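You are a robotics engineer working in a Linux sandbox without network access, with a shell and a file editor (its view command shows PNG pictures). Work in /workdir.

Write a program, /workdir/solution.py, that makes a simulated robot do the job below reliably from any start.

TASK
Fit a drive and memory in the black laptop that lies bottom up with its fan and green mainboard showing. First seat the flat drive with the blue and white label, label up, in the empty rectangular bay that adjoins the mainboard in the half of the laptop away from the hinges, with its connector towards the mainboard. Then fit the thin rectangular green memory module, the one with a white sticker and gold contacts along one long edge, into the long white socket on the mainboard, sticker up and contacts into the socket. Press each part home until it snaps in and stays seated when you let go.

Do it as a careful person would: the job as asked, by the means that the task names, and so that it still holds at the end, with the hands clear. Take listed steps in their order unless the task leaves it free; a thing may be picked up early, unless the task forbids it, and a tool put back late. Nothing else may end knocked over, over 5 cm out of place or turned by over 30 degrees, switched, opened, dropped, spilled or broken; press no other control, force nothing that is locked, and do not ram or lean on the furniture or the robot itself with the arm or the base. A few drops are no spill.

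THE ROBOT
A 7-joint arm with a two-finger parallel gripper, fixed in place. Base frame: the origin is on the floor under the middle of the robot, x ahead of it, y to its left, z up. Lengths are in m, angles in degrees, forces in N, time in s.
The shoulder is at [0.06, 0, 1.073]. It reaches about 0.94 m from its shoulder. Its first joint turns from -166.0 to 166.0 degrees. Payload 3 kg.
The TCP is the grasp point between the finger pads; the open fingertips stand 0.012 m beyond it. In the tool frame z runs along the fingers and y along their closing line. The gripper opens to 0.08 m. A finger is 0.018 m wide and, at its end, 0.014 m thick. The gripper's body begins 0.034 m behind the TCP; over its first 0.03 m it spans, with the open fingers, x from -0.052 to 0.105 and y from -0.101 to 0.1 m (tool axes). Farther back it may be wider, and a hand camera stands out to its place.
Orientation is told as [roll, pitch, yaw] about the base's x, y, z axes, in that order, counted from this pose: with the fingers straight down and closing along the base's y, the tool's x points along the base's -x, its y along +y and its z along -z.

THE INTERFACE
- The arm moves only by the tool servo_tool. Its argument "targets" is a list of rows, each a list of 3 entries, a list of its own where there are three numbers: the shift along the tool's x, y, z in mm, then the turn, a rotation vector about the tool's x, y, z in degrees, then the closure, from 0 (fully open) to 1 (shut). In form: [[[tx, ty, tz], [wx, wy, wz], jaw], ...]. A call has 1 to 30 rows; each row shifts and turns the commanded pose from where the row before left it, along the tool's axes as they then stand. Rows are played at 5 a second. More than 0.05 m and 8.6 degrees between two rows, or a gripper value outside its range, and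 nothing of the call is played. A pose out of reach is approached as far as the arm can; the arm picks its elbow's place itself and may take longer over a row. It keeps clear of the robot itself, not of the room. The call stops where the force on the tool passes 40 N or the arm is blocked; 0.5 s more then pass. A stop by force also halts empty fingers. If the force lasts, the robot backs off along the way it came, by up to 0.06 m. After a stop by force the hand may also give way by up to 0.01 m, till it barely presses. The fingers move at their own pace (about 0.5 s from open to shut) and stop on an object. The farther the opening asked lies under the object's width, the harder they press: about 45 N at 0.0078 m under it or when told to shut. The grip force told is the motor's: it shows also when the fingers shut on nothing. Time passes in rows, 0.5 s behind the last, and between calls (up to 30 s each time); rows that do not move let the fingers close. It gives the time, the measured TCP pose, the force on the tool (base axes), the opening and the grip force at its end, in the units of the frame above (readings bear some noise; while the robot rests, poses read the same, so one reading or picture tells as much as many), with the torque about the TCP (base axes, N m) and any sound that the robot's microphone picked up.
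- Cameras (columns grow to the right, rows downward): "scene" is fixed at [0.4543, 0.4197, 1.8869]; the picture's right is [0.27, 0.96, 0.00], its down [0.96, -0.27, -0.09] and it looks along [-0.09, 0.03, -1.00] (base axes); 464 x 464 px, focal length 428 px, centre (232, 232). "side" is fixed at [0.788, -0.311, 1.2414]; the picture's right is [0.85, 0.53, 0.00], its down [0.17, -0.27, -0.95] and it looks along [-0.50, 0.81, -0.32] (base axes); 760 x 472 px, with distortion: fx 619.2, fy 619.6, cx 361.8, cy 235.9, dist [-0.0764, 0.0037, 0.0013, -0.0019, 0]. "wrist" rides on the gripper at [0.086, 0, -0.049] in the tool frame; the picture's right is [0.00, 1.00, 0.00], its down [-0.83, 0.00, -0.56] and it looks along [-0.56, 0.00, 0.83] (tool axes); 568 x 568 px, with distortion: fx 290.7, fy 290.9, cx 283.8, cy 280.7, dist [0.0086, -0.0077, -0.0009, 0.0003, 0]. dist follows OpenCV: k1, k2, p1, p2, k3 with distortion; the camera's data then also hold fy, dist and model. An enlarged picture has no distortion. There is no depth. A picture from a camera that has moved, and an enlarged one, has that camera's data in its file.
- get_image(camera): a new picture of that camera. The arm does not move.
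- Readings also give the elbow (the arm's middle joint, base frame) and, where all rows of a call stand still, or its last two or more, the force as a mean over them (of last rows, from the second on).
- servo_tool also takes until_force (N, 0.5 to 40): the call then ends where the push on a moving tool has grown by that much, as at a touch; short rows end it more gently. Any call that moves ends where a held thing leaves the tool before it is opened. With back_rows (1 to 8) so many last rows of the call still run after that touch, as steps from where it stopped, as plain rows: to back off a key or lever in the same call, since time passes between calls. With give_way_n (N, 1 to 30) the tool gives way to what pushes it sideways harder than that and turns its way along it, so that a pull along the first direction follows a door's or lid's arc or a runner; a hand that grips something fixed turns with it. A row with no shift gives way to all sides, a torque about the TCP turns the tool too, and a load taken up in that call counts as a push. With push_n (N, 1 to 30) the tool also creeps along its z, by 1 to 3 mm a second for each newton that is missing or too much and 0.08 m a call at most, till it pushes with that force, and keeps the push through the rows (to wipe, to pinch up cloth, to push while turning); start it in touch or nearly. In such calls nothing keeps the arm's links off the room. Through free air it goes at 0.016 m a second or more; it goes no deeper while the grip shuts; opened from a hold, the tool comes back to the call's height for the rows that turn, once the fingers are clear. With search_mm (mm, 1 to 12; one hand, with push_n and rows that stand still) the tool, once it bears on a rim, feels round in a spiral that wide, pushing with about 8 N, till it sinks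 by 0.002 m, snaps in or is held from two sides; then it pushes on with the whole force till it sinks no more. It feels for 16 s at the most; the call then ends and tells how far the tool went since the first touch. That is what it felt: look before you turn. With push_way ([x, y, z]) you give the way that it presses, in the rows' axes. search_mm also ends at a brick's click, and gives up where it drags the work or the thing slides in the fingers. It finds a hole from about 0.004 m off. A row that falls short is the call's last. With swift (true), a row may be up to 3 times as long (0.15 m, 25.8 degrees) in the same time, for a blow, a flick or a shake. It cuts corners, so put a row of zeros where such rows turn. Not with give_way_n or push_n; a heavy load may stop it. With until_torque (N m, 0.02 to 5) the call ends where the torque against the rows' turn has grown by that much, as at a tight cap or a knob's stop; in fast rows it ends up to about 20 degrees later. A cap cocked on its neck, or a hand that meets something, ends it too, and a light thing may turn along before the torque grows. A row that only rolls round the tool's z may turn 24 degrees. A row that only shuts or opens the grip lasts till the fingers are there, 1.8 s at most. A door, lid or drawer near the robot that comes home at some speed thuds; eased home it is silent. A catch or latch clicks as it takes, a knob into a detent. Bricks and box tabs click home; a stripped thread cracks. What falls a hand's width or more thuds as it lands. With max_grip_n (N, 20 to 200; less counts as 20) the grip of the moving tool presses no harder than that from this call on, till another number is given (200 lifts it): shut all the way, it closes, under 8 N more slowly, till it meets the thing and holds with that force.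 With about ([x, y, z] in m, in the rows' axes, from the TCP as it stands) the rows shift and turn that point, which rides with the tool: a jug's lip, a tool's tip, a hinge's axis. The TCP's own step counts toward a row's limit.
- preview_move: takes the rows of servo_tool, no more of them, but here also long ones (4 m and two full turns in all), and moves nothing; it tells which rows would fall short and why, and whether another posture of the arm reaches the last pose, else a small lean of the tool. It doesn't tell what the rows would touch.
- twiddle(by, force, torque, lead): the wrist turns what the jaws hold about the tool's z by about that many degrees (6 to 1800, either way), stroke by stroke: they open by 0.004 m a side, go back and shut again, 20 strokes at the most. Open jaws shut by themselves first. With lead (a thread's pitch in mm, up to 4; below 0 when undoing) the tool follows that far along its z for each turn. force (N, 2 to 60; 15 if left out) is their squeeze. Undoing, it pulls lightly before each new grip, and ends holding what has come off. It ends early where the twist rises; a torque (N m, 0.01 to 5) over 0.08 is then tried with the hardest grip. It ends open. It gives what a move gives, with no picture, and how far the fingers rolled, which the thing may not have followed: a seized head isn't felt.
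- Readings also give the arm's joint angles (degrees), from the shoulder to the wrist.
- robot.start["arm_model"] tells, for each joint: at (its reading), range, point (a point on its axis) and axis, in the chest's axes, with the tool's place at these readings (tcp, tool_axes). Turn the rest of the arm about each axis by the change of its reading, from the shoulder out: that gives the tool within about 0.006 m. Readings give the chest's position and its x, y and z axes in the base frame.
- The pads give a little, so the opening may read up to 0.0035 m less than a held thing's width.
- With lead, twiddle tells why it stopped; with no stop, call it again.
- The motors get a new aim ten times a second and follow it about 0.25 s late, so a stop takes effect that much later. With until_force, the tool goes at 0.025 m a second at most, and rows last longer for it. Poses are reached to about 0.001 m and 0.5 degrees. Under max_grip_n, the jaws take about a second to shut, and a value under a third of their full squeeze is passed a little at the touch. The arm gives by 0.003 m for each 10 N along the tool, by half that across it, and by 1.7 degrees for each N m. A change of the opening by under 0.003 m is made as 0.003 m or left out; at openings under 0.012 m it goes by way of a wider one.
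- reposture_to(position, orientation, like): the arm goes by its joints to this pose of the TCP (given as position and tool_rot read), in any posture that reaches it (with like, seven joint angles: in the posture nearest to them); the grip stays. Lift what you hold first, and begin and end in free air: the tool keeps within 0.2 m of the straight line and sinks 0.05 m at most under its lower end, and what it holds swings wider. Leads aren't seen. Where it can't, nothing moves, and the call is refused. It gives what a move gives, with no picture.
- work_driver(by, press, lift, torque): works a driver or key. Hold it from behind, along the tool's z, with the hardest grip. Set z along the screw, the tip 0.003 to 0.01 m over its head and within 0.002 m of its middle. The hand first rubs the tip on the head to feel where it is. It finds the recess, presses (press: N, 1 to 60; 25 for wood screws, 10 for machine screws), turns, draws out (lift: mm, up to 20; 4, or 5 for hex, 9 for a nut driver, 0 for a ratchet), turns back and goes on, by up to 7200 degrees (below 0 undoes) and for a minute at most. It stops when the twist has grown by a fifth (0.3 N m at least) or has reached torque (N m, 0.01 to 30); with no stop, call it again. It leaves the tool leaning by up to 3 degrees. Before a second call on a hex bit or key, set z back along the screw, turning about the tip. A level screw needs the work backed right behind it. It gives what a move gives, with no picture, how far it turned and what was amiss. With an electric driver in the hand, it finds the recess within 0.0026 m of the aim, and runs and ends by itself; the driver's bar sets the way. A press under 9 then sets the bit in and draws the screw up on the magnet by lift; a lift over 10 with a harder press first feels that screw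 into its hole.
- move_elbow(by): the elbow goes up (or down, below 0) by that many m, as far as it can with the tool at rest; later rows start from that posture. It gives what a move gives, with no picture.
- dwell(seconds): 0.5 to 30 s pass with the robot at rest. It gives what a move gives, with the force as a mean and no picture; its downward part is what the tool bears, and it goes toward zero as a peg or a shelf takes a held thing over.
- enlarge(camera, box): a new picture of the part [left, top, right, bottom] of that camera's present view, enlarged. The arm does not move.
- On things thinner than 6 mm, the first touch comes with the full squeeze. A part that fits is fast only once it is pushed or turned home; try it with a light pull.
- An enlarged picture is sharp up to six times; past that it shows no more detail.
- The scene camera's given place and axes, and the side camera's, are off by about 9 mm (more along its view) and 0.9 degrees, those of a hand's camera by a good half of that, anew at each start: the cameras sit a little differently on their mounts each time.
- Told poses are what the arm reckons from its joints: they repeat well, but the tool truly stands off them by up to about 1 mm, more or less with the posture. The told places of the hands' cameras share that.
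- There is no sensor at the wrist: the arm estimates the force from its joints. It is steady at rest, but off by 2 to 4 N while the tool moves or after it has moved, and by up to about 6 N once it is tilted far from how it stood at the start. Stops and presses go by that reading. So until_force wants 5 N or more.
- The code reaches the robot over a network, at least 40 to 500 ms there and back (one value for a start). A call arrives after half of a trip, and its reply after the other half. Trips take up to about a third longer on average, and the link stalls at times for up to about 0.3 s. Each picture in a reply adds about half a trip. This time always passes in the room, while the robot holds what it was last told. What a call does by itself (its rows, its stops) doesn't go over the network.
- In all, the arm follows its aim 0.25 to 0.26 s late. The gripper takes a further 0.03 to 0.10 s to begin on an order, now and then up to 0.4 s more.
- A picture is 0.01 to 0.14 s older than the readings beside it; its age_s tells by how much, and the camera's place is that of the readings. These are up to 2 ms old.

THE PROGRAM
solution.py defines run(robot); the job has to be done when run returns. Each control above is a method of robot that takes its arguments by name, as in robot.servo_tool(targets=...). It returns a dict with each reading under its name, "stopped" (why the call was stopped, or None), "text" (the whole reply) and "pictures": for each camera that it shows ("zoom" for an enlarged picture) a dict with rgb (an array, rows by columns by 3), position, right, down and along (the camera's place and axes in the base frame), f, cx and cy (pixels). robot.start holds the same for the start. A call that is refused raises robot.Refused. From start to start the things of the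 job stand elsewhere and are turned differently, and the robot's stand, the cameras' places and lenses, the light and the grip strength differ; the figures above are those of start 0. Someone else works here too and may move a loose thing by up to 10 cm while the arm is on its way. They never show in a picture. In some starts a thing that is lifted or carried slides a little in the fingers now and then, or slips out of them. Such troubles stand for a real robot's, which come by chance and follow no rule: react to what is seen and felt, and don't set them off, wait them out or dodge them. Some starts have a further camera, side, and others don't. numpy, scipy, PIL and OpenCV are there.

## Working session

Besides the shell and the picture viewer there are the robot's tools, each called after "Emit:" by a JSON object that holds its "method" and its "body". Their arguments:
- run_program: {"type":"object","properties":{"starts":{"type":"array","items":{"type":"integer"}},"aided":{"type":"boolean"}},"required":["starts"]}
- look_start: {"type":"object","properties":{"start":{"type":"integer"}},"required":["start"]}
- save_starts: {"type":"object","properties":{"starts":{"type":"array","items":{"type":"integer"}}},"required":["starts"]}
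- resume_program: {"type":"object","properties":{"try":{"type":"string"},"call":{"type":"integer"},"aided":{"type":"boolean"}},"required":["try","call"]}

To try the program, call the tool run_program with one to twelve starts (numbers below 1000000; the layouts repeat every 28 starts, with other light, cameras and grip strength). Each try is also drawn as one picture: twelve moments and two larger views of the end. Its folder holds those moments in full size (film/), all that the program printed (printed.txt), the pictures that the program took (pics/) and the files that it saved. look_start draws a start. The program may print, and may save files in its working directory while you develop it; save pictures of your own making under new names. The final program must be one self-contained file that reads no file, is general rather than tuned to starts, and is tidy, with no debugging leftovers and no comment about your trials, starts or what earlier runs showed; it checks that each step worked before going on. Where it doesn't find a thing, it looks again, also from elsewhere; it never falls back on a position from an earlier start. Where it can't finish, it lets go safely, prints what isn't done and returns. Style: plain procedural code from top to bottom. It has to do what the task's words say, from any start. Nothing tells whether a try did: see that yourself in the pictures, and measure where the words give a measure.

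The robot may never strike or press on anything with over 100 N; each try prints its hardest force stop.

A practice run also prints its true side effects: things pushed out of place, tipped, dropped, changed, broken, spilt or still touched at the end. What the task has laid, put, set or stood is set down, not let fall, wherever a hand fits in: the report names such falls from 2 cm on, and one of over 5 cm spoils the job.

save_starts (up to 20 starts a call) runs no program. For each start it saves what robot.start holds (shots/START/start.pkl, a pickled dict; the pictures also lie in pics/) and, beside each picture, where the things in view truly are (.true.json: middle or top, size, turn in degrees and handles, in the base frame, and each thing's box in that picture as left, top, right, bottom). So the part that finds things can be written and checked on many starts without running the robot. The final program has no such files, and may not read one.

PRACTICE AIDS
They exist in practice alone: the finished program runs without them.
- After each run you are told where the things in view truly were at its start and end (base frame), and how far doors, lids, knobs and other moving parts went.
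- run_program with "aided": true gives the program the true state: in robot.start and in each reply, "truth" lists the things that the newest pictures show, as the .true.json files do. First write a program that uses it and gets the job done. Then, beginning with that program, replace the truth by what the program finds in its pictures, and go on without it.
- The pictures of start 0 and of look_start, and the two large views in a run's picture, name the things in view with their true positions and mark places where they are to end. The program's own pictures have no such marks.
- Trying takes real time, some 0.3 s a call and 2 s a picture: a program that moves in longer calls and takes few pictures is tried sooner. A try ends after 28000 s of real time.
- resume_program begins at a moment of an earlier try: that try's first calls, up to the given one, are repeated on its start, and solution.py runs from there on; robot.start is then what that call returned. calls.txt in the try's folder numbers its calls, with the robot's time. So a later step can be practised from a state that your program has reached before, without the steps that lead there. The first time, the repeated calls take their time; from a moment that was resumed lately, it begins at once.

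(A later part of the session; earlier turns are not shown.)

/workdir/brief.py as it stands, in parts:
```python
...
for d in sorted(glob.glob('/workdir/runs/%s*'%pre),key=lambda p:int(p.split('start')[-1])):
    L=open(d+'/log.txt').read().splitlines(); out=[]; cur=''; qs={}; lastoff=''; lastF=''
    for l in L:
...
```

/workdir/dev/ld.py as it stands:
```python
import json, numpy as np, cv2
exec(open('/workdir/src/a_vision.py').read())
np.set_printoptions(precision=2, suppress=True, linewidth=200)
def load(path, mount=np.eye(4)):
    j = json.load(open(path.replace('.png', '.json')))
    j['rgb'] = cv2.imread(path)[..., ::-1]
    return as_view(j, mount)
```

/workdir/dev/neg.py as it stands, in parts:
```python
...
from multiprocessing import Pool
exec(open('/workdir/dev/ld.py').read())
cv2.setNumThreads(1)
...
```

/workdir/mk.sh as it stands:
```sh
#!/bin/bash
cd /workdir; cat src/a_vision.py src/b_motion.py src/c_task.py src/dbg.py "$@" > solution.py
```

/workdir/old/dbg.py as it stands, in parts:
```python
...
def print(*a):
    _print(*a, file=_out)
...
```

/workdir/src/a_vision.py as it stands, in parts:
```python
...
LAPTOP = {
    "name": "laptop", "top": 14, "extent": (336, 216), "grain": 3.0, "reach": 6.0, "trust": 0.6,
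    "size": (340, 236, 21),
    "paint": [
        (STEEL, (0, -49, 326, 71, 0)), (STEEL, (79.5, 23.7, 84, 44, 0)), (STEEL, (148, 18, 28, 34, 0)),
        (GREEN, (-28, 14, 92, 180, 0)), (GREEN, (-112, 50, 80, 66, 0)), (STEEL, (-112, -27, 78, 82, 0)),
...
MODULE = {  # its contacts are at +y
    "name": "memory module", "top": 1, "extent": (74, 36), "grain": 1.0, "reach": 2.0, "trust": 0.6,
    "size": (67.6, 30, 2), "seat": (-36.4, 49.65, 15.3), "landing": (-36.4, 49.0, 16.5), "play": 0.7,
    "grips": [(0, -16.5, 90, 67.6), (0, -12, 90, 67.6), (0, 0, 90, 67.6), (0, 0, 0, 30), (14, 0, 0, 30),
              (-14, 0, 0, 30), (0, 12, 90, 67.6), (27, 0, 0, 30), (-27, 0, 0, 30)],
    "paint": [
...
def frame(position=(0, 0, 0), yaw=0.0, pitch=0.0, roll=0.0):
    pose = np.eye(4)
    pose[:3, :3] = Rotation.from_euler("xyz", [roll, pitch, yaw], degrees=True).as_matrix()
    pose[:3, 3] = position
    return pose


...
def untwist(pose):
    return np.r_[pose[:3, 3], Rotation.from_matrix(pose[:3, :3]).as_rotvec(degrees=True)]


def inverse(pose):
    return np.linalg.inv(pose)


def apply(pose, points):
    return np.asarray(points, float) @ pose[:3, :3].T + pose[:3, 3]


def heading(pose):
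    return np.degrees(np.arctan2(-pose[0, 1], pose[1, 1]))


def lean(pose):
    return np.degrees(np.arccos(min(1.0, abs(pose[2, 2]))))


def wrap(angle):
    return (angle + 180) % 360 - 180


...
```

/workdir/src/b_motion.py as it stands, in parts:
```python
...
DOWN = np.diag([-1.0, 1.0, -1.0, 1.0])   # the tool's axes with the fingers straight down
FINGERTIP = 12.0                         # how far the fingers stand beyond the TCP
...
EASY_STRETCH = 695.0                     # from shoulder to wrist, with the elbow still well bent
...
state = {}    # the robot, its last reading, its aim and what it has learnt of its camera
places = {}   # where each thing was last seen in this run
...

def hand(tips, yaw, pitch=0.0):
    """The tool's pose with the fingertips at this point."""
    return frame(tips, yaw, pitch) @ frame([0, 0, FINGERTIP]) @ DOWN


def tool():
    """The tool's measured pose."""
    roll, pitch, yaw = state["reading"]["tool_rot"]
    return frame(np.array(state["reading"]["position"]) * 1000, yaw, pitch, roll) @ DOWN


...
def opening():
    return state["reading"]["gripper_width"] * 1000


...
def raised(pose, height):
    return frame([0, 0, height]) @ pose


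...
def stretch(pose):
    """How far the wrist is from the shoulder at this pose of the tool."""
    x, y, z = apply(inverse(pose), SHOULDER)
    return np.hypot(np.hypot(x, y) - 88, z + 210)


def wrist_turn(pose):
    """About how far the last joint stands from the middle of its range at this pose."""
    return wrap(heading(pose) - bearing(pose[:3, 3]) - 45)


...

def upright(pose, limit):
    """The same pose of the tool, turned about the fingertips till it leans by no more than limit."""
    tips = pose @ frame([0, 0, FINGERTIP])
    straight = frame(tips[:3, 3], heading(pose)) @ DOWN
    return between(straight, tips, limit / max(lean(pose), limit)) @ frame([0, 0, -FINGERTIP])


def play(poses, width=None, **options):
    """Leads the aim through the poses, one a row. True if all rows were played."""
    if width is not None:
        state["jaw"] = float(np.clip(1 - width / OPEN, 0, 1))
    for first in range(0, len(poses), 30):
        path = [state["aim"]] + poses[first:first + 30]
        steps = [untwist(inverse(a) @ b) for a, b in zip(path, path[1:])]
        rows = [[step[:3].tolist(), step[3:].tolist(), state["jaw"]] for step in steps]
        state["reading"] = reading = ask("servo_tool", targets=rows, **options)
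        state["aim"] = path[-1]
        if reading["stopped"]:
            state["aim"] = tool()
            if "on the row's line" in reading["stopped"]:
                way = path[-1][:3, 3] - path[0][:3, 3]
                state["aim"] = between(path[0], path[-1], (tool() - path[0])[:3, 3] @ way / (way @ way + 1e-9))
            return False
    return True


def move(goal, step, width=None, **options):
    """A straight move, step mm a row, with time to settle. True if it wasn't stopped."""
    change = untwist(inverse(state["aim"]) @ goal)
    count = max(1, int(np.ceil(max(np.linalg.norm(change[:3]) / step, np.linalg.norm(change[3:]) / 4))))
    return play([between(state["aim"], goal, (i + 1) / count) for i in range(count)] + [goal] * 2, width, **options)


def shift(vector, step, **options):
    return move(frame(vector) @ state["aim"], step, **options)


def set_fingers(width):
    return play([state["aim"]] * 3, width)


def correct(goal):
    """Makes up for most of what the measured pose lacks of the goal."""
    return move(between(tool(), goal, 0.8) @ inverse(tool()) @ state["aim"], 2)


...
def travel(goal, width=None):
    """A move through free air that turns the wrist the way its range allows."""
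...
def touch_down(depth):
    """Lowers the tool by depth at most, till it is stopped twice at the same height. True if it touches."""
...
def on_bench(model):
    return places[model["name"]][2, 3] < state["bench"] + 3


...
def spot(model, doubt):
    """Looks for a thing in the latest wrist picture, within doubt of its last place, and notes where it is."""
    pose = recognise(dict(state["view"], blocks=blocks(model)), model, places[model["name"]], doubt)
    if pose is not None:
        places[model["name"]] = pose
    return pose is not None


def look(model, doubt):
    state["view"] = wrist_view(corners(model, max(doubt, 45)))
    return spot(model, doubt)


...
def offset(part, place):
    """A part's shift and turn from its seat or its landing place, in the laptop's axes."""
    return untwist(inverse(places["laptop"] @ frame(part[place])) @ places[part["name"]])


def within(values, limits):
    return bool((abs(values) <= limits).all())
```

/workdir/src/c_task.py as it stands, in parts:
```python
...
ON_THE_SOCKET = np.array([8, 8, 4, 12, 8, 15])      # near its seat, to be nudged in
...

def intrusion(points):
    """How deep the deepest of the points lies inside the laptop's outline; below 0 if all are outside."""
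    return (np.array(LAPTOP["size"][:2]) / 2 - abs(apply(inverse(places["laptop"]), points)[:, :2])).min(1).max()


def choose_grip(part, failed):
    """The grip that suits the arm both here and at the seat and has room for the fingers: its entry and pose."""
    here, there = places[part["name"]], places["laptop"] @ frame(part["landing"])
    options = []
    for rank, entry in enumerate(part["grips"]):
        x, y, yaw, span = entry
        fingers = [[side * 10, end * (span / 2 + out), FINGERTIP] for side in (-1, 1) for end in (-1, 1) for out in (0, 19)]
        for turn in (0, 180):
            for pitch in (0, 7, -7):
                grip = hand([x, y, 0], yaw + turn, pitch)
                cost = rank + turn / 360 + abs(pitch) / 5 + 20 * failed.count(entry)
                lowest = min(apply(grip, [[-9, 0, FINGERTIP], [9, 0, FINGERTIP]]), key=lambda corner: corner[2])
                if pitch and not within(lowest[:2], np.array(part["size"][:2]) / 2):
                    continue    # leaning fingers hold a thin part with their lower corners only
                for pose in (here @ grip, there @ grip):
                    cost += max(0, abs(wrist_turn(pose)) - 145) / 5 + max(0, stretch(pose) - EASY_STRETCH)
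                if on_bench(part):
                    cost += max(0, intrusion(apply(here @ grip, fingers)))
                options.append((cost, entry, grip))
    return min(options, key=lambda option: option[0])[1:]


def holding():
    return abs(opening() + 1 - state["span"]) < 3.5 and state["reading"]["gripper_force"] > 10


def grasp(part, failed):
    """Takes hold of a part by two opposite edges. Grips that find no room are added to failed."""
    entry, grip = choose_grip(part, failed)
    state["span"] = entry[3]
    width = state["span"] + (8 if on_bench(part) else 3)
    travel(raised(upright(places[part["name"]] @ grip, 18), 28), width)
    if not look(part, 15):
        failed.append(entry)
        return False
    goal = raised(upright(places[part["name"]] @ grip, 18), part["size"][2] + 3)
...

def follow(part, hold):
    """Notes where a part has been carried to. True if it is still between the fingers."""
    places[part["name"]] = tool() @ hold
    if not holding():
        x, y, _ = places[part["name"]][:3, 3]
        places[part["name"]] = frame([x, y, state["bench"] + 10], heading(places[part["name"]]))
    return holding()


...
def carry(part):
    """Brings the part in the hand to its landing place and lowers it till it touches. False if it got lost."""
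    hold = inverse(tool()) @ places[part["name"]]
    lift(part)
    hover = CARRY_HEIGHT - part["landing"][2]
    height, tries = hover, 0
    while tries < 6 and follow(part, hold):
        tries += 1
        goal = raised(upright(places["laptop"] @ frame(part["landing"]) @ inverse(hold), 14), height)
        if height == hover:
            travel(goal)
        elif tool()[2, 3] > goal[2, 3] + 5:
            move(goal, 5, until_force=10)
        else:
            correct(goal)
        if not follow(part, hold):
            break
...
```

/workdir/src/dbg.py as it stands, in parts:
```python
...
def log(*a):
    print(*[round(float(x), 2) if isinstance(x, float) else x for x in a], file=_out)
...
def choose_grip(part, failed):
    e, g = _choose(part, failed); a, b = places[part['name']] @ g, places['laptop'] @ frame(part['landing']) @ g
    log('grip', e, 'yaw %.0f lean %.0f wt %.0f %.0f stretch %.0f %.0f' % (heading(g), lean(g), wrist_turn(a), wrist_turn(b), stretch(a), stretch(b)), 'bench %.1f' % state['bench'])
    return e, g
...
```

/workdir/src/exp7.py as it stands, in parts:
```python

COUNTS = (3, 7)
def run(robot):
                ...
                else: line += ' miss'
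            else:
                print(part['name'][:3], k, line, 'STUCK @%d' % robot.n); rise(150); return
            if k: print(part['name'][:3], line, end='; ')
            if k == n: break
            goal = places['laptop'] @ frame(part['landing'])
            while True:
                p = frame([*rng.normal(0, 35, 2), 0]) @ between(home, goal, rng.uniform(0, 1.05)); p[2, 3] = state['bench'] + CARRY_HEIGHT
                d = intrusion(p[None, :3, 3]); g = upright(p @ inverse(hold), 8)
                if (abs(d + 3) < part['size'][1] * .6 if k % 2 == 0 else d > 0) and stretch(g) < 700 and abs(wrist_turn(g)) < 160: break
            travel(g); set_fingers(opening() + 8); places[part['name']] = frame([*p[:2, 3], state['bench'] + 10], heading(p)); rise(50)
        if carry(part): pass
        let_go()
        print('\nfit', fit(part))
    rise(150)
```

View /tmp/m.png

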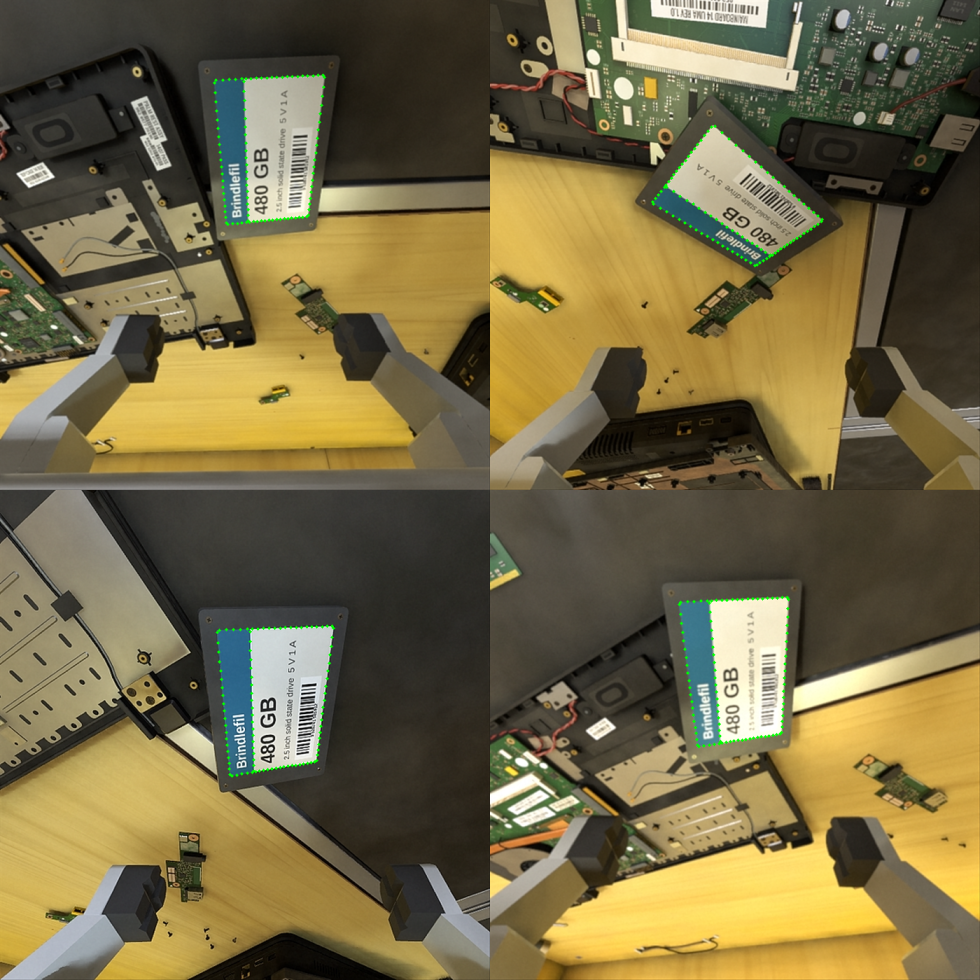

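```bash
cd /workdir && cat > dev/grasps.py <<'EOF'
"""grasps.py run [from [to]]: one line per grasp"""
import sys,re,pickle,glob
exec(open('/workdir/dev/ld.py').read())
d=glob.glob('runs/'+sys.argv[1])[0]; lo=int(sys.argv[2]) if len(sys.argv)>2 else 0; hi=int(sys.argv[3]) if len(sys.argv)>3 else 1e9
T=open(d+'/log.txt').read()
for blk in re.split(r'\n(?=> )',T):
    if not blk.startswith('> grasp'): continue
    L=blk.splitlines(); n=int(L[0].split('@')[1])
    if not lo<=n<=hi: continue
    st,pl=pickle.load(open(d+'/state%d.pkl'%n,'rb')); Lp=frame(np.r_[pl['laptop'][:2,3],800],heading(pl['laptop']))
    g=[l for l in L if l.startswith('grip')][0]; g=re.sub(r' wt.*','',g[5:]).replace(', ',',')
    s=[l for l in L if l.startswith('see') and 'laptop' not in l]
    if not s or 'NONE' in s[-1]: print(n,g,'unseen'); continue
    r=pickle.load(open(d+'/view%s_%s.pkl'%(s[-1].split()[2][1:],s[-1].split()[1][:3]),'rb'))[4]
    rows=[]
    for l in L:
        m=re.match(r' #\d+ t\d+ \[(.*?)\] \[(.*?)\] F \[(.*?)\] w(\S+) g(\S+)',l)
        if m:
            p=apply(Lp,[float(x) for x in m[1].split()]); ro,pi,ya=eval(m[2]); tip=apply(frame(p,ya,pi,ro),[0,0,-12]); rows.append((apply(inverse(r),tip),float(m[4])))
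    k=next((i for i in range(1,len(rows)) if rows[i][1]<rows[0][1]-2),None)
    print(n,g,'part',apply(inverse(Lp),r[:3,3]).round(),'yaw %.0f'%wrap(heading(r)-heading(Lp)),'tilt',untwist(inverse(frame(yaw=heading(r)))@r)[3:5].round(),'tips',rows[k-1 if k else -1][0].round(1),'w',rows[0][1],rows[k][1] if k else '-','MISS' if 'grasp FALSE' in blk else 'ok')
EOF
python3 dev/grasps.py 025_start4 120 | sed 's/  */ /g; s/\. / /g; s/\.\]/]/g'
```

```text
122 (0,-16.5,90,67.6) yaw -90 lean 0 part [ 11 108 17] yaw 76 tilt [ 1 -2] tips [ 0.6 -15.8 4.2] w 70.3 - MISS
133 (0,-12,90,67.6) yaw -90 lean 0 part [ 11 108 17] yaw 76 tilt [ 1 -2] tips [ 0.2 -11.7 -1.4] w 70.3 66.6 ok
145 (0,-16.5,90,67.6) yaw -90 lean 0 part [-36 105 16] yaw 30 tilt [ 5 -3] tips [ 0.6 -14.8 5.7] w 70.6 - MISS
155 (0,-12,90,67.6) yaw -90 lean 0 part [-36 105 16] yaw 30 tilt [ 5 -3] tips [ -0.2 -11.1 6.3] w 70.6 - MISS
165 (0,0,90,67.6) yaw -90 lean 0 part [-35 105 16] yaw 30 tilt [ 5 -3] tips [0.7 0.3 0.7] w 70.6 61.7 MISS
175 (0,0,0,30) yaw -0 lean 0 part [-36 106 16] yaw 32 tilt [ 4 -3] tips [0.1 0.8 0.4] w 32.8 28.8 ok
187 (0,-16.5,90,67.6) yaw 90 lean 0 part [ 46 133 12] yaw 109 tilt [ 7 17] tips [ -1.7 -15 5 ] w 70.8 - MISS
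198 (0,-12,90,67.6) yaw 90 lean 0 part [ 46 133 12] yaw 109 tilt [ 7 17] tips [ -0.8 -11.1 4.4] w 70.8 - MISS
209 (0,0,90,67.6) yaw 90 lean 0 part [ 46 133 12] yaw 109 tilt [ 6 17] tips [0 0.6 3.1] w 70.8 - MISS
220 (0,0,0,30) yaw -0 lean 0 part [ 46 134 12] yaw 109 tilt [ 6 18] tips [ 1.2 0.1 -0.2] w 32.8 28.8 ok
238 (0,-16.5,90,67.6) yaw 90 lean 0 part [ 42 140 11] yaw 115 tilt [ 8 15] tips [ -0.8 -15.4 4.2] w 71.0 - MISS
249 (0,-12,90,67.6) yaw 90 lean 0 part [ 41 139 11] yaw 115 tilt [ 8 15] tips [ -1 -11.7 3.9] w 71.0 - MISS
260 (0,0,90,67.6) yaw 90 lean 0 part [ 42 139 11] yaw 115 tilt [ 7 14] tips [-0.2 0.4 2.4] w 71.0 - MISS
270 (0,0,0,30) yaw 180 lean 0 part [ 42 139 11] yaw 116 tilt [ 7 15] tips [-0.4 -0.1 0 ] w 33.0 28.8 ok
281 (0,-16.5,90,67.6) yaw 90 lean 0 part [ 37 140 11] yaw 114 tilt [ 7 15] tips [ -1 -16.2 4.7] w 71.0 - MISS
291 (0,-12,90,67.6) yaw 90 lean 0 part [ 37 140 11] yaw 114 tilt [ 7 15] tips [ -0.9 -12.2 4.5] w 71.0 - MISS
300 (0,0,90,67.6) yaw 90 lean 0 part [ 36 139 11] yaw 114 tilt [ 7 15] tips [-0.6 -0.1 2.5] w 71.0 - MISS
311 (0,0,0,30) yaw 180 lean 0 part [ 37 139 11] yaw 114 tilt [ 6 15] tips [ 1.2 -1.2 -2.3] w 33.0 28.8 ok
322 (0,0,90,67.6) yaw 90 lean 0 part [-57 138 0] yaw -2 tilt [-1 -1] tips [-0.2 -0.3 0.4] w 75.8 0.0 MISS
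335 (0,12,90,67.6) yaw 90 lean 0 part [-52 137 1] yaw -2 tilt [-1 -0] tips [ 0.1 12.1 0.3] w 75.6 66.4 ok
351 (0,0,90,67.6) yaw 90 lean 0 part [-48 136 1] yaw -0 tilt [-1 -1] tips [ 0 -0.4 0.7] w 74.3 0.0 MISS
363 (0,-12,90,67.6) yaw 90 lean 0 part [-32 136 0] yaw -0 tilt [-1 -1] tips [ 0.9 -11.8 17.3] w 76.0 - MISS
372 (0,12,90,67.6) yaw 90 lean 0 part [-32 136 1] yaw 0 tilt [-1 -1] tips [-0.3 12.3 0.4] w 76.0 0.0 MISS
384 (0,-16.5,90,67.6) yaw 90 lean 0 unseen
389 (0,0,0,30) yaw -0 lean 0 part [-14 135 0] yaw 1 tilt [-0 -0] tips [ 0.7 0.1 17.1] w 37.8 - MISS
398 (14,0,0,30) yaw -0 lean 0 part [-14 134 0] yaw 1 tilt [-0 -0] tips [14.4 0.4 16.8] w 37.8 - MISS
407 (0,0,90,67.6) yaw 90 lean 0 part [-14 134 1] yaw 1 tilt [-1 0] tips [0.4 0.2 0.1] w 75.8 66.8 ok
471 (0,-16.5,90,67.6) yaw 90 lean 0 part [-38 49 17] yaw -1 tilt [-1 1] tips [ 0 -17 0.4] w 70.6 61.5 MISS
```

```bash
cd /workdir && python3 - <<'EOF'
p='src/b_motion.py'; s=open(p).read()
s=s.replace('''def hand(tips, yaw, pitch=0.0):
    """The tool's pose with the fingertips at this point."""
    return frame(tips, yaw, pitch) @ frame([0, 0, FINGERTIP]) @ DOWN
''','''def hand(tips, yaw, pitch=0.0, roll=0.0):
    """The tool's pose with the fingertips at this point."""
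    return frame(tips, yaw, pitch, roll) @ frame([0, 0, FINGERTIP]) @ DOWN
''')
i=s.index('def upright('); j=s.index('def play(')
s=s[:i]+'''def upright(pose):
    """The same pose of the tool, turned about the fingertips if it leans too far."""
    roll, pitch, yaw = Rotation.from_matrix((pose @ DOWN)[:3, :3]).as_euler("xyz", degrees=True)
    return hand(apply(pose, [0, 0, FINGERTIP]), yaw, np.clip(pitch, -18, 18), np.clip(roll, -9, 9))


'''+s[j:]
s=s.replace('''    if pose is not None:
        places[model["name"]] = pose
    return pose is not None
''','''    if pose is None:
        return False
    lies_flat = model is not LAPTOP and pose[2, 3] < state["bench"] + 2 and lean(pose) < 3
    places[model["name"]] = frame(pose[:3, 3], heading(pose)) if lies_flat else pose
    return True
''')
open(p,'w').write(s)

p='src/c_task.py'; s=open(p).read()
i=s.index('def intrusion('); j=s.index('def follow(')
s=s[:i]+'''def intrusion(points):
    """How deep the deepest of the points lies inside the laptop's outline; below 0 if all are outside."""
    depths = np.array(LAPTOP["size"][:2]) / 2 - abs(apply(inverse(places["laptop"]), points)[:, :2])
    return depths.min(1).max(initial=-np.inf)


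def awkwardness(part, grip, span):
    """How badly a grip suits the arm, here and at the seat, and how little room it leaves the fingers."""
    here, there = places[part["name"]] @ grip, places["laptop"] @ frame(part["landing"]) @ grip
    cost = lean(grip) / 5 + 25 * abs(here[2, 1])
    for pose in (here, there):
        cost += max(0, abs(wrist_turn(pose)) - 145) / 5 + max(0, stretch(pose) - EASY_STRETCH)
    lower_corner = apply(grip, [-9 * np.sign(grip[2, 0]), 0, FINGERTIP])
    if lean(grip) > 1 and not within(lower_corner[:2], np.array(part["size"][:2]) / 2):
        cost += 1000    # leaning fingers reach a thin part with their lower corners only
    if intrusion([places[part["name"]][:3, 3]]) < 0:
        tips = apply(here, [[x, side * (span / 2 + y), FINGERTIP] for x in (-10, 10) for y in (0, 19) for side in (-1, 1)])
        cost += 2 * max(0, intrusion(tips[tips[:, 2] < state["bench"] + LAPTOP["top"]]))
    return cost


def choose_grip(part, failed):
    """The best of a part's grips, by preference one that hasn't failed: its entry, and the tool's pose on the part."""
    options = []
    for rank, entry in enumerate(part["grips"]):
        x, y, yaw, span = entry
        for turn in (0, 180):
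            for pitch in (0, 7, -7):
                grip = hand([x, y, 0], yaw + turn, pitch)
                cost = rank + turn / 360 + 20 * failed.count(entry) + awkwardness(part, grip, span)
                options.append((cost, entry, grip))
    return min(options, key=lambda option: option[0])[1:]


def holding():
    return abs(opening() + 1 - state["span"]) < 3.5 and state["reading"]["gripper_force"] > 10


def shortfall(ideal, pose):
    """How far the fingertips at a pose stay above the lower of the two edges that the ideal pose would hold."""
    edges = apply(ideal, [[0, side * state["span"] / 2, FINGERTIP] for side in (-1, 1)])
    return apply(inverse(pose), edges)[:, 2].max() - FINGERTIP


def grasp(part, failed):
    """Takes hold of a part by two opposite edges. A grip that doesn't work is added to failed."""
    entry, grip = choose_grip(part, failed)
    state["span"], thickness = entry[3], part["size"][2]
    cramped = part is MODULE and within(offset(part, "seat"), ON_THE_SOCKET)
    width = state["span"] + (3.5 if cramped else 8.5)
    travel(raised(upright(places[part["name"]] @ grip), 28), width)
    if look(part, 15):
        ideal = places[part["name"]] @ grip
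        goal = raised(upright(ideal), shortfall(ideal, upright(ideal)) + thickness + 3)
        if move(goal, 5, until_force=10) and not within(untwist(inverse(goal) @ tool()), [0.8, 0.6, 2, 0.4, 1, 1]):
            correct(goal)
        if touch_down(shortfall(ideal, tool()) + (5 if on_bench(part) else 3 - thickness / 2)):
            shift([0, 0, 0.15 * thickness], 1)
        if shortfall(ideal, tool()) < 0.4 + 0.7 * thickness:
            set_fingers(state["span"] - 9)
            state["picked"] = tool()
            if holding():
                return True
            set_fingers(width)
    failed.append(entry)
    return False


'''+s[j:]
s=s.replace('@ inverse(hold), 14), height)','@ inverse(hold)), height)')
open(p,'w').write(s)
p='src/exp7.py'; s=open(p).read()
s=s.replace("upright(p @ inverse(hold), 8)","upright(p @ inverse(hold))").replace("COUNTS = (3, 7)","COUNTS = (6, 7)")
open(p,'w').write(s)
EOF
./mk.sh src/exp7.py
```

```text
(no output)
```

Emit:
{"method": "run_program", "body": {"starts": [3,12,14,16,27], "aided": true}}

```text
start 3: the program ran to its end; ended at 727 s after 354 calls; force stops 0; side effects: none; picture: runs/026_start3/film.png
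truly, at the start (base frame, m): opened laptop middle [0.512, 0.477, 0.814], turned 148.0 degrees; 8 GB memory module middle [0.354, 0.354, 0.801], turned -45.0 degrees; laptop lid middle [0.507, 0.469, 0.803], turned to -0.0 degrees (shut 0.0, open 135.0); grey aerial lead middle [0.423, 0.526, 0.811]; black aerial lead middle [0.428, 0.53, 0.811]; clock battery lead middle [0.593, 0.35, 0.818]; clock battery middle [0.623, 0.345, 0.819], turned 148.0 degrees; cooling fan middle [0.624, 0.445, 0.814], turned to -0.0 degrees (shut 0.0, open 360.0); wireless card middle [0.679, 0.328, 0.801], turned -33.0 degrees; 480 GB drive middle [0.184, 0.566, 0.803], turned -45.0 degrees; usb board middle [0.373, 0.692, 0.803], turned 174.0 degrees
truly, at the end (base frame, m): opened laptop middle [0.512, 0.477, 0.814], turned 148.0 degrees; 8 GB memory module middle [0.516, 0.416, 0.816], turned 148.0 degrees; laptop lid middle [0.507, 0.469, 0.803], turned to -0.0 degrees (shut 0.0, open 135.0); cooling fan middle [0.624, 0.445, 0.814], turned to 0.0 degrees (shut 0.0, open 360.0); clock battery plug middle [0.576, 0.346, 0.816], turned 148.0 degrees; clock battery lead middle [0.593, 0.35, 0.818]; 480 GB drive middle [0.439, 0.499, 0.815], turned 148.0 degrees; clock battery middle [0.623, 0.345, 0.819], turned 148.0 degrees; black aerial lead middle [0.428, 0.53, 0.811]; grey aerial lead middle [0.423, 0.526, 0.811]; wireless card middle [0.679, 0.328, 0.801], turned -33.0 degrees; usb board middle [0.373, 0.692, 0.803], turned 174.0 degrees; red tester screwdriver middle [0.84, 0.363, 0.811], turned -78.0 degrees; power jack board middle [0.509, 0.774, 0.803], turned -113.0 degrees; small mainboard plug middle [0.787, 0.69, 0.801], turned -13.0 degrees; wide mainboard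 plug middle [0.816, 0.682, 0.801], turned -29.0 degrees
truly, parts that move: laptop lid turns from 0 (shut) to 135 (open) degrees: -0 at the start, -0 to -0 on the way, -0 at the end; cooling fan turns from 0 (shut) to 360 (open) degrees: -0 at the start, -0 to -0 on the way, 0 at the end; right top drawer slides from 0 (shut) to 340 (open) mm: 0 at the start, 0 to 0 on the way, 0 at the end
dri @27 [241  62   0   0]; dri @40 [111  74  17   1]; dri @51 [137  46  17   5]; dri @62 [113  79  17   0]; dri @73 [135   4  15   4]; dri @85 [134  36  16   5]; 
fit True
mem @156 [ 23 134  12  19]; mem @170 [-52  77  17  10]; mem @182 [ 39 137  11  18]; mem @195 [-42  70  18   1]; mem @207 [-45 103  16   9] miss miss miss; mem @252 [74 94 17 11] miss miss miss miss; mem @299 [-31 106  16   7] miss miss; 
fit True

start 12: the program ran to its end; ended at 522 s after 275 calls; force stops 1, the hardest at 40 N; side effects: none; picture: runs/026_start12/film.png
truly, at the start (base frame, m): opened laptop middle [0.5, 0.492, 0.814], turned 28.0 degrees; 8 GB memory module middle [0.318, 0.318, 0.801], turned -45.0 degrees; wireless card middle [0.643, 0.293, 0.801], turned -33.0 degrees; cooling fan middle [0.416, 0.411, 0.814], turned to -0.0 degrees (shut 0.0, open 360.0); clock battery middle [0.33, 0.461, 0.819], turned 28.0 degrees; clock battery lead middle [0.349, 0.485, 0.818]; laptop lid middle [0.496, 0.499, 0.803], turned to -0.0 degrees (shut 0.0, open 135.0); red tester screwdriver middle [0.805, 0.327, 0.811], turned -78.0 degrees
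truly, at the end (base frame, m): opened laptop middle [0.5, 0.492, 0.814], turned 28.0 degrees; 8 GB memory module middle [0.359, 0.366, 0.813], turned -17.0 degrees; cooling fan middle [0.416, 0.411, 0.814], turned to -0.0 degrees (shut 0.0, open 360.0); clock battery middle [0.33, 0.462, 0.819], turned 28.0 degrees; clock battery lead middle [0.349, 0.486, 0.818]; clock battery plug middle [0.355, 0.502, 0.816], turned 28.0 degrees; laptop lid middle [0.496, 0.499, 0.803], turned to -0.0 degrees (shut 0.0, open 135.0); 480 GB drive middle [0.556, 0.544, 0.815], turned 28.0 degrees; wireless card middle [0.643, 0.293, 0.801], turned -33.0 degrees; black aerial lead middle [0.587, 0.538, 0.811]; grey aerial lead middle [0.587, 0.544, 0.811]; usb board middle [0.338, 0.657, 0.803], turned 174.0 degrees; power jack board middle [0.474, 0.739, 0.803], turned -113.0 degrees
truly, parts that move: cooling fan turns from 0 (shut) to 360 (open) degrees: -0 at the start, -0 to -0 on the way, -0 at the end; laptop lid turns from 0 (shut) to 135 (open) degrees: -0 at the start, -0 to -0 on the way, -0 at the end; right top drawer slides from 0 (shut) to 340 (open) mm: 0 at the start, 0 to 0 on the way, 0 at the end
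dri @28 [-60 135  14  14]; dri @39 [ 5 91 18  1] lost; dri @61 [-56  91  18   1]; dri @72 [-38  12  20   3]; dri @84 [-11 117  18   1]; dri @96 [ 3 94 18  1] lost; 
fit True
mem 1 @179 [-181  -44   14   21] miss miss miss miss miss miss miss miss miss miss STUCK @274

start 14: the program ran to its end; ended at 663 s after 354 calls; force stops 0; side effects: memory module tipped; picture: runs/026_start14/film.png
truly, at the start (base frame, m): opened laptop middle [0.563, 0.464, 0.814], turned -149.0 degrees; 480 GB drive middle [0.219, 0.53, 0.803], turned -45.0 degrees; 8 GB memory module middle [0.389, 0.318, 0.801], turned -45.0 degrees; black aerial lead middle [0.478, 0.414, 0.811]; grey aerial lead middle [0.478, 0.408, 0.811]; usb board middle [0.408, 0.657, 0.803], turned 174.0 degrees; laptop lid middle [0.567, 0.457, 0.803], turned to -0.0 degrees (shut 0.0, open 135.0)
truly, at the end (base frame, m): opened laptop middle [0.562, 0.464, 0.814], turned -149.0 degrees; clock battery plug middle [0.708, 0.462, 0.816], turned -149.0 degrees; clock battery lead middle [0.712, 0.478, 0.818]; clock battery middle [0.73, 0.503, 0.819], turned -149.0 degrees; cooling fan middle [0.641, 0.549, 0.814], turned to -0.0 degrees (shut 0.0, open 360.0); laptop lid middle [0.567, 0.457, 0.803], turned to -0.0 degrees (shut 0.0, open 135.0); 480 GB drive middle [0.509, 0.409, 0.815], turned -149.0 degrees; wireless card middle [0.714, 0.293, 0.801], turned -33.0 degrees; black aerial lead middle [0.477, 0.413, 0.811]; grey aerial lead middle [0.478, 0.407, 0.811]; red tester screwdriver middle [0.876, 0.328, 0.811], turned -78.0 degrees; small mainboard plug middle [0.822, 0.655, 0.801], turned -13.0 degrees; wide mainboard plug middle [0.851, 0.647, 0.801], turned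 -29.0 degrees; brown cloth-wrapped lead middle [0.906, 0.603, 0.802]; small jack board plug middle [0.938, 0.558, 0.801], turned -45.0 degrees; black power lead middle [0.897, 0.635, 0.802]
truly, parts that move: laptop lid turns from 0 (shut) to 135 (open) degrees: -0 at the start, -0 to -0 on the way, -0 at the end; cooling fan turns from 0 (shut) to 360 (open) degrees: -0 at the start, -0 to -0 on the way, -0 at the end; right top drawer slides from 0 (shut) to 340 (open) mm: 0 at the start, 0 to 0 on the way, 0 at the end; left top drawer slides from 0 (shut) to 360 (open) mm: 0 at the start, 0 to 0 on the way, 0 at the end
dri @32 [ 183 -132   10   18] miss; dri @58 [140 -81  17   5]; dri @69 [ 186 -108   12   20] miss; dri @94 [111 -60  15   6]; dri @106 [141 -55  18   0]; dri @118 [ 125 -112   17    4]; 
fit True
mem @192 [-31 107  16   8] miss miss miss; mem @233 [-53  82  17   8]; mem @245 [190  14   1   0]; mem @260 [-22 113  17   7] miss miss; mem 5  NOT FOUND @354

start 16: the program ran to its end; ended at 651 s after 331 calls; force stops 1, the hardest at 40 N; side effects: none; picture: runs/026_start16/film.png
truly, at the start (base frame, m): opened laptop middle [0.593, 0.46, 0.814], turned 143.0 degrees; 8 GB memory module middle [0.424, 0.354, 0.801], turned -45.0 degrees; grey aerial lead middle [0.508, 0.516, 0.811]; black aerial lead middle [0.513, 0.519, 0.811]; laptop lid middle [0.587, 0.453, 0.803], turned to -0.0 degrees (shut 0.0, open 135.0); clock battery lead middle [0.663, 0.327, 0.818]; clock battery middle [0.693, 0.32, 0.819], turned 143.0 degrees; 480 GB drive middle [0.255, 0.566, 0.803], turned -45.0 degrees; cooling fan middle [0.702, 0.419, 0.814], turned to -0.0 degrees (shut 0.0, open 360.0); wireless card middle [0.75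, 0.328, 0.801], turned -33.0 degrees
truly, at the end (base frame, m): opened laptop middle [0.592, 0.46, 0.814], turned 143.0 degrees; 8 GB memory module middle [0.591, 0.4, 0.816], turned 143.0 degrees; laptop lid middle [0.587, 0.454, 0.803], turned to -0.0 degrees (shut 0.0, open 135.0); cooling fan middle [0.701, 0.42, 0.814], turned to -0.0 degrees (shut 0.0, open 360.0); clock battery plug middle [0.645, 0.325, 0.816], turned 143.0 degrees; clock battery lead middle [0.662, 0.327, 0.818]; 480 GB drive middle [0.521, 0.489, 0.815], turned 143.0 degrees; clock battery middle [0.692, 0.32, 0.819], turned 143.0 degrees; black aerial lead middle [0.513, 0.52, 0.811]; grey aerial lead middle [0.508, 0.517, 0.811]; wireless card middle [0.75, 0.328, 0.801], turned -33.0 degrees; red tester screwdriver middle [0.911, 0.363, 0.811], turned -78.0 degrees; usb board middle [0.444, 0.692, 0.803], turned 174.0 degrees; power jack board middle [0.58, 0.774, 0.803], turned -113.0 degrees; wide mainboard plug middle [0.886, 0.682, 0.801], turned -29.0 degrees; middle top drawer middle [0.538, 0.658, 0.623], slid to 0.0 (shut 0.0, open 0.34)
truly, parts that move: laptop lid turns from 0 (shut) to 135 (open) degrees: -0 at the start, -0 to -0 on the way, -0 at the end; cooling fan turns from 0 (shut) to 360 (open) degrees: -0 at the start, -0 to -0 on the way, -0 at the end; middle top drawer slides from 0 (shut) to 340 (open) mm: 0 at the start, 0 to 0 on the way, 0 at the end; middle second drawer slides from 0 (shut) to 340 (open) mm: 0 at the start, 0 to 0 on the way, 0 at the end; right top drawer slides from 0 (shut) to 340 (open) mm: 0 at the start, 0 to 0 on the way, 0 at the end
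dri @28 [179  67  15  15]; dri @39 [79 44 15  3]; dri @51 [174  97  16  16]; dri @63 [79 92 17  1]; dri @75 [158  40  17   5]; dri @87 [121  12  15   4]; 
fit True
mem @151 [ 41 136  12  18]; mem @163 [ 9 82 17  9]; mem @175 [ 42 105  17   3] miss miss; mem @205 [-79  74  17   6]; mem @217 [-17 107  16   6] miss miss miss; mem @258 [-80  91  16   2] miss miss; mem @291 [ 14 127  13  21]; 
fit True

start 27: the program ran to its end; ended at 910 s after 474 calls; force stops 0; side effects: memory module tipped; picture: runs/026_start27/film.png
truly, at the start (base frame, m): opened laptop middle [0.604, 0.422, 0.814], turned 36.0 degrees; 480 GB drive middle [0.219, 0.53, 0.803], turned -45.0 degrees; 8 GB memory module middle [0.389, 0.318, 0.801], turned -45.0 degrees; clock battery middle [0.441, 0.366, 0.819], turned 36.0 degrees; clock battery lead middle [0.456, 0.393, 0.818]; cooling fan middle [0.534, 0.329, 0.814], turned to -0.0 degrees (shut 0.0, open 360.0); usb board middle [0.408, 0.657, 0.803], turned 174.0 degrees
truly, at the end (base frame, m): opened laptop middle [0.604, 0.422, 0.814], turned 36.0 degrees; clock battery lead middle [0.456, 0.393, 0.818]; clock battery middle [0.441, 0.366, 0.819], turned 36.0 degrees; clock battery plug middle [0.459, 0.409, 0.816], turned 36.0 degrees; 8 GB memory module middle [0.418, 0.323, 0.801], turned -51.0 degrees; cooling fan middle [0.534, 0.329, 0.814], turned to -0.0 degrees (shut 0.0, open 360.0); laptop lid middle [0.599, 0.429, 0.803], turned to -0.0 degrees (shut 0.0, open 135.0); 480 GB drive middle [0.652, 0.482, 0.815], turned 36.0 degrees; black aerial lead middle [0.684, 0.481, 0.811]; grey aerial lead middle [0.682, 0.486, 0.811]; usb board middle [0.408, 0.657, 0.803], turned 174.0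 degrees; wireless card middle [0.714, 0.293, 0.801], turned -33.0 degrees; power jack board middle [0.544, 0.739, 0.803], turned -113.0 degrees
truly, parts that move: cooling fan turns from 0 (shut) to 360 (open) degrees: -0 at the start, -0 to -0 on the way, -0 at the end; laptop lid turns from 0 (shut) to 135 (open) degrees: -0 at the start, -0 to -0 on the way, -0 at the end; right top drawer slides from 0 (shut) to 340 (open) mm: 0 at the start, 0 to 0 on the way, 0 at the end; middle top drawer slides from 0 (shut) to 340 (open) mm: 0 at the start, 0 to 0 on the way, 0 at the end; left top drawer slides from 0 (shut) to 360 (open) mm: 0 at the start, 0 to 0 on the way, 0 at the end
dri @27 [-19 150  10  12]; dri @41 [24 35 18  7]; dri @53 [-133  109   17    2]; dri @65 [28 69 17  2]; dri @77 [-77 152  11  10]; dri @89 [-22  80  18   1]; 
fit True
mem @162 [-202   54    0    0]; mem @175 [-24  67  18   1] miss miss miss; mem @223 [-192  108    0    0]; mem @238 [-76  44  18   6] miss miss miss miss miss miss miss; mem @318 [-160    8   19    1]; mem @331 [-76  40  18   6] miss miss miss miss miss miss miss; mem 7  NOT FOUND @474
```

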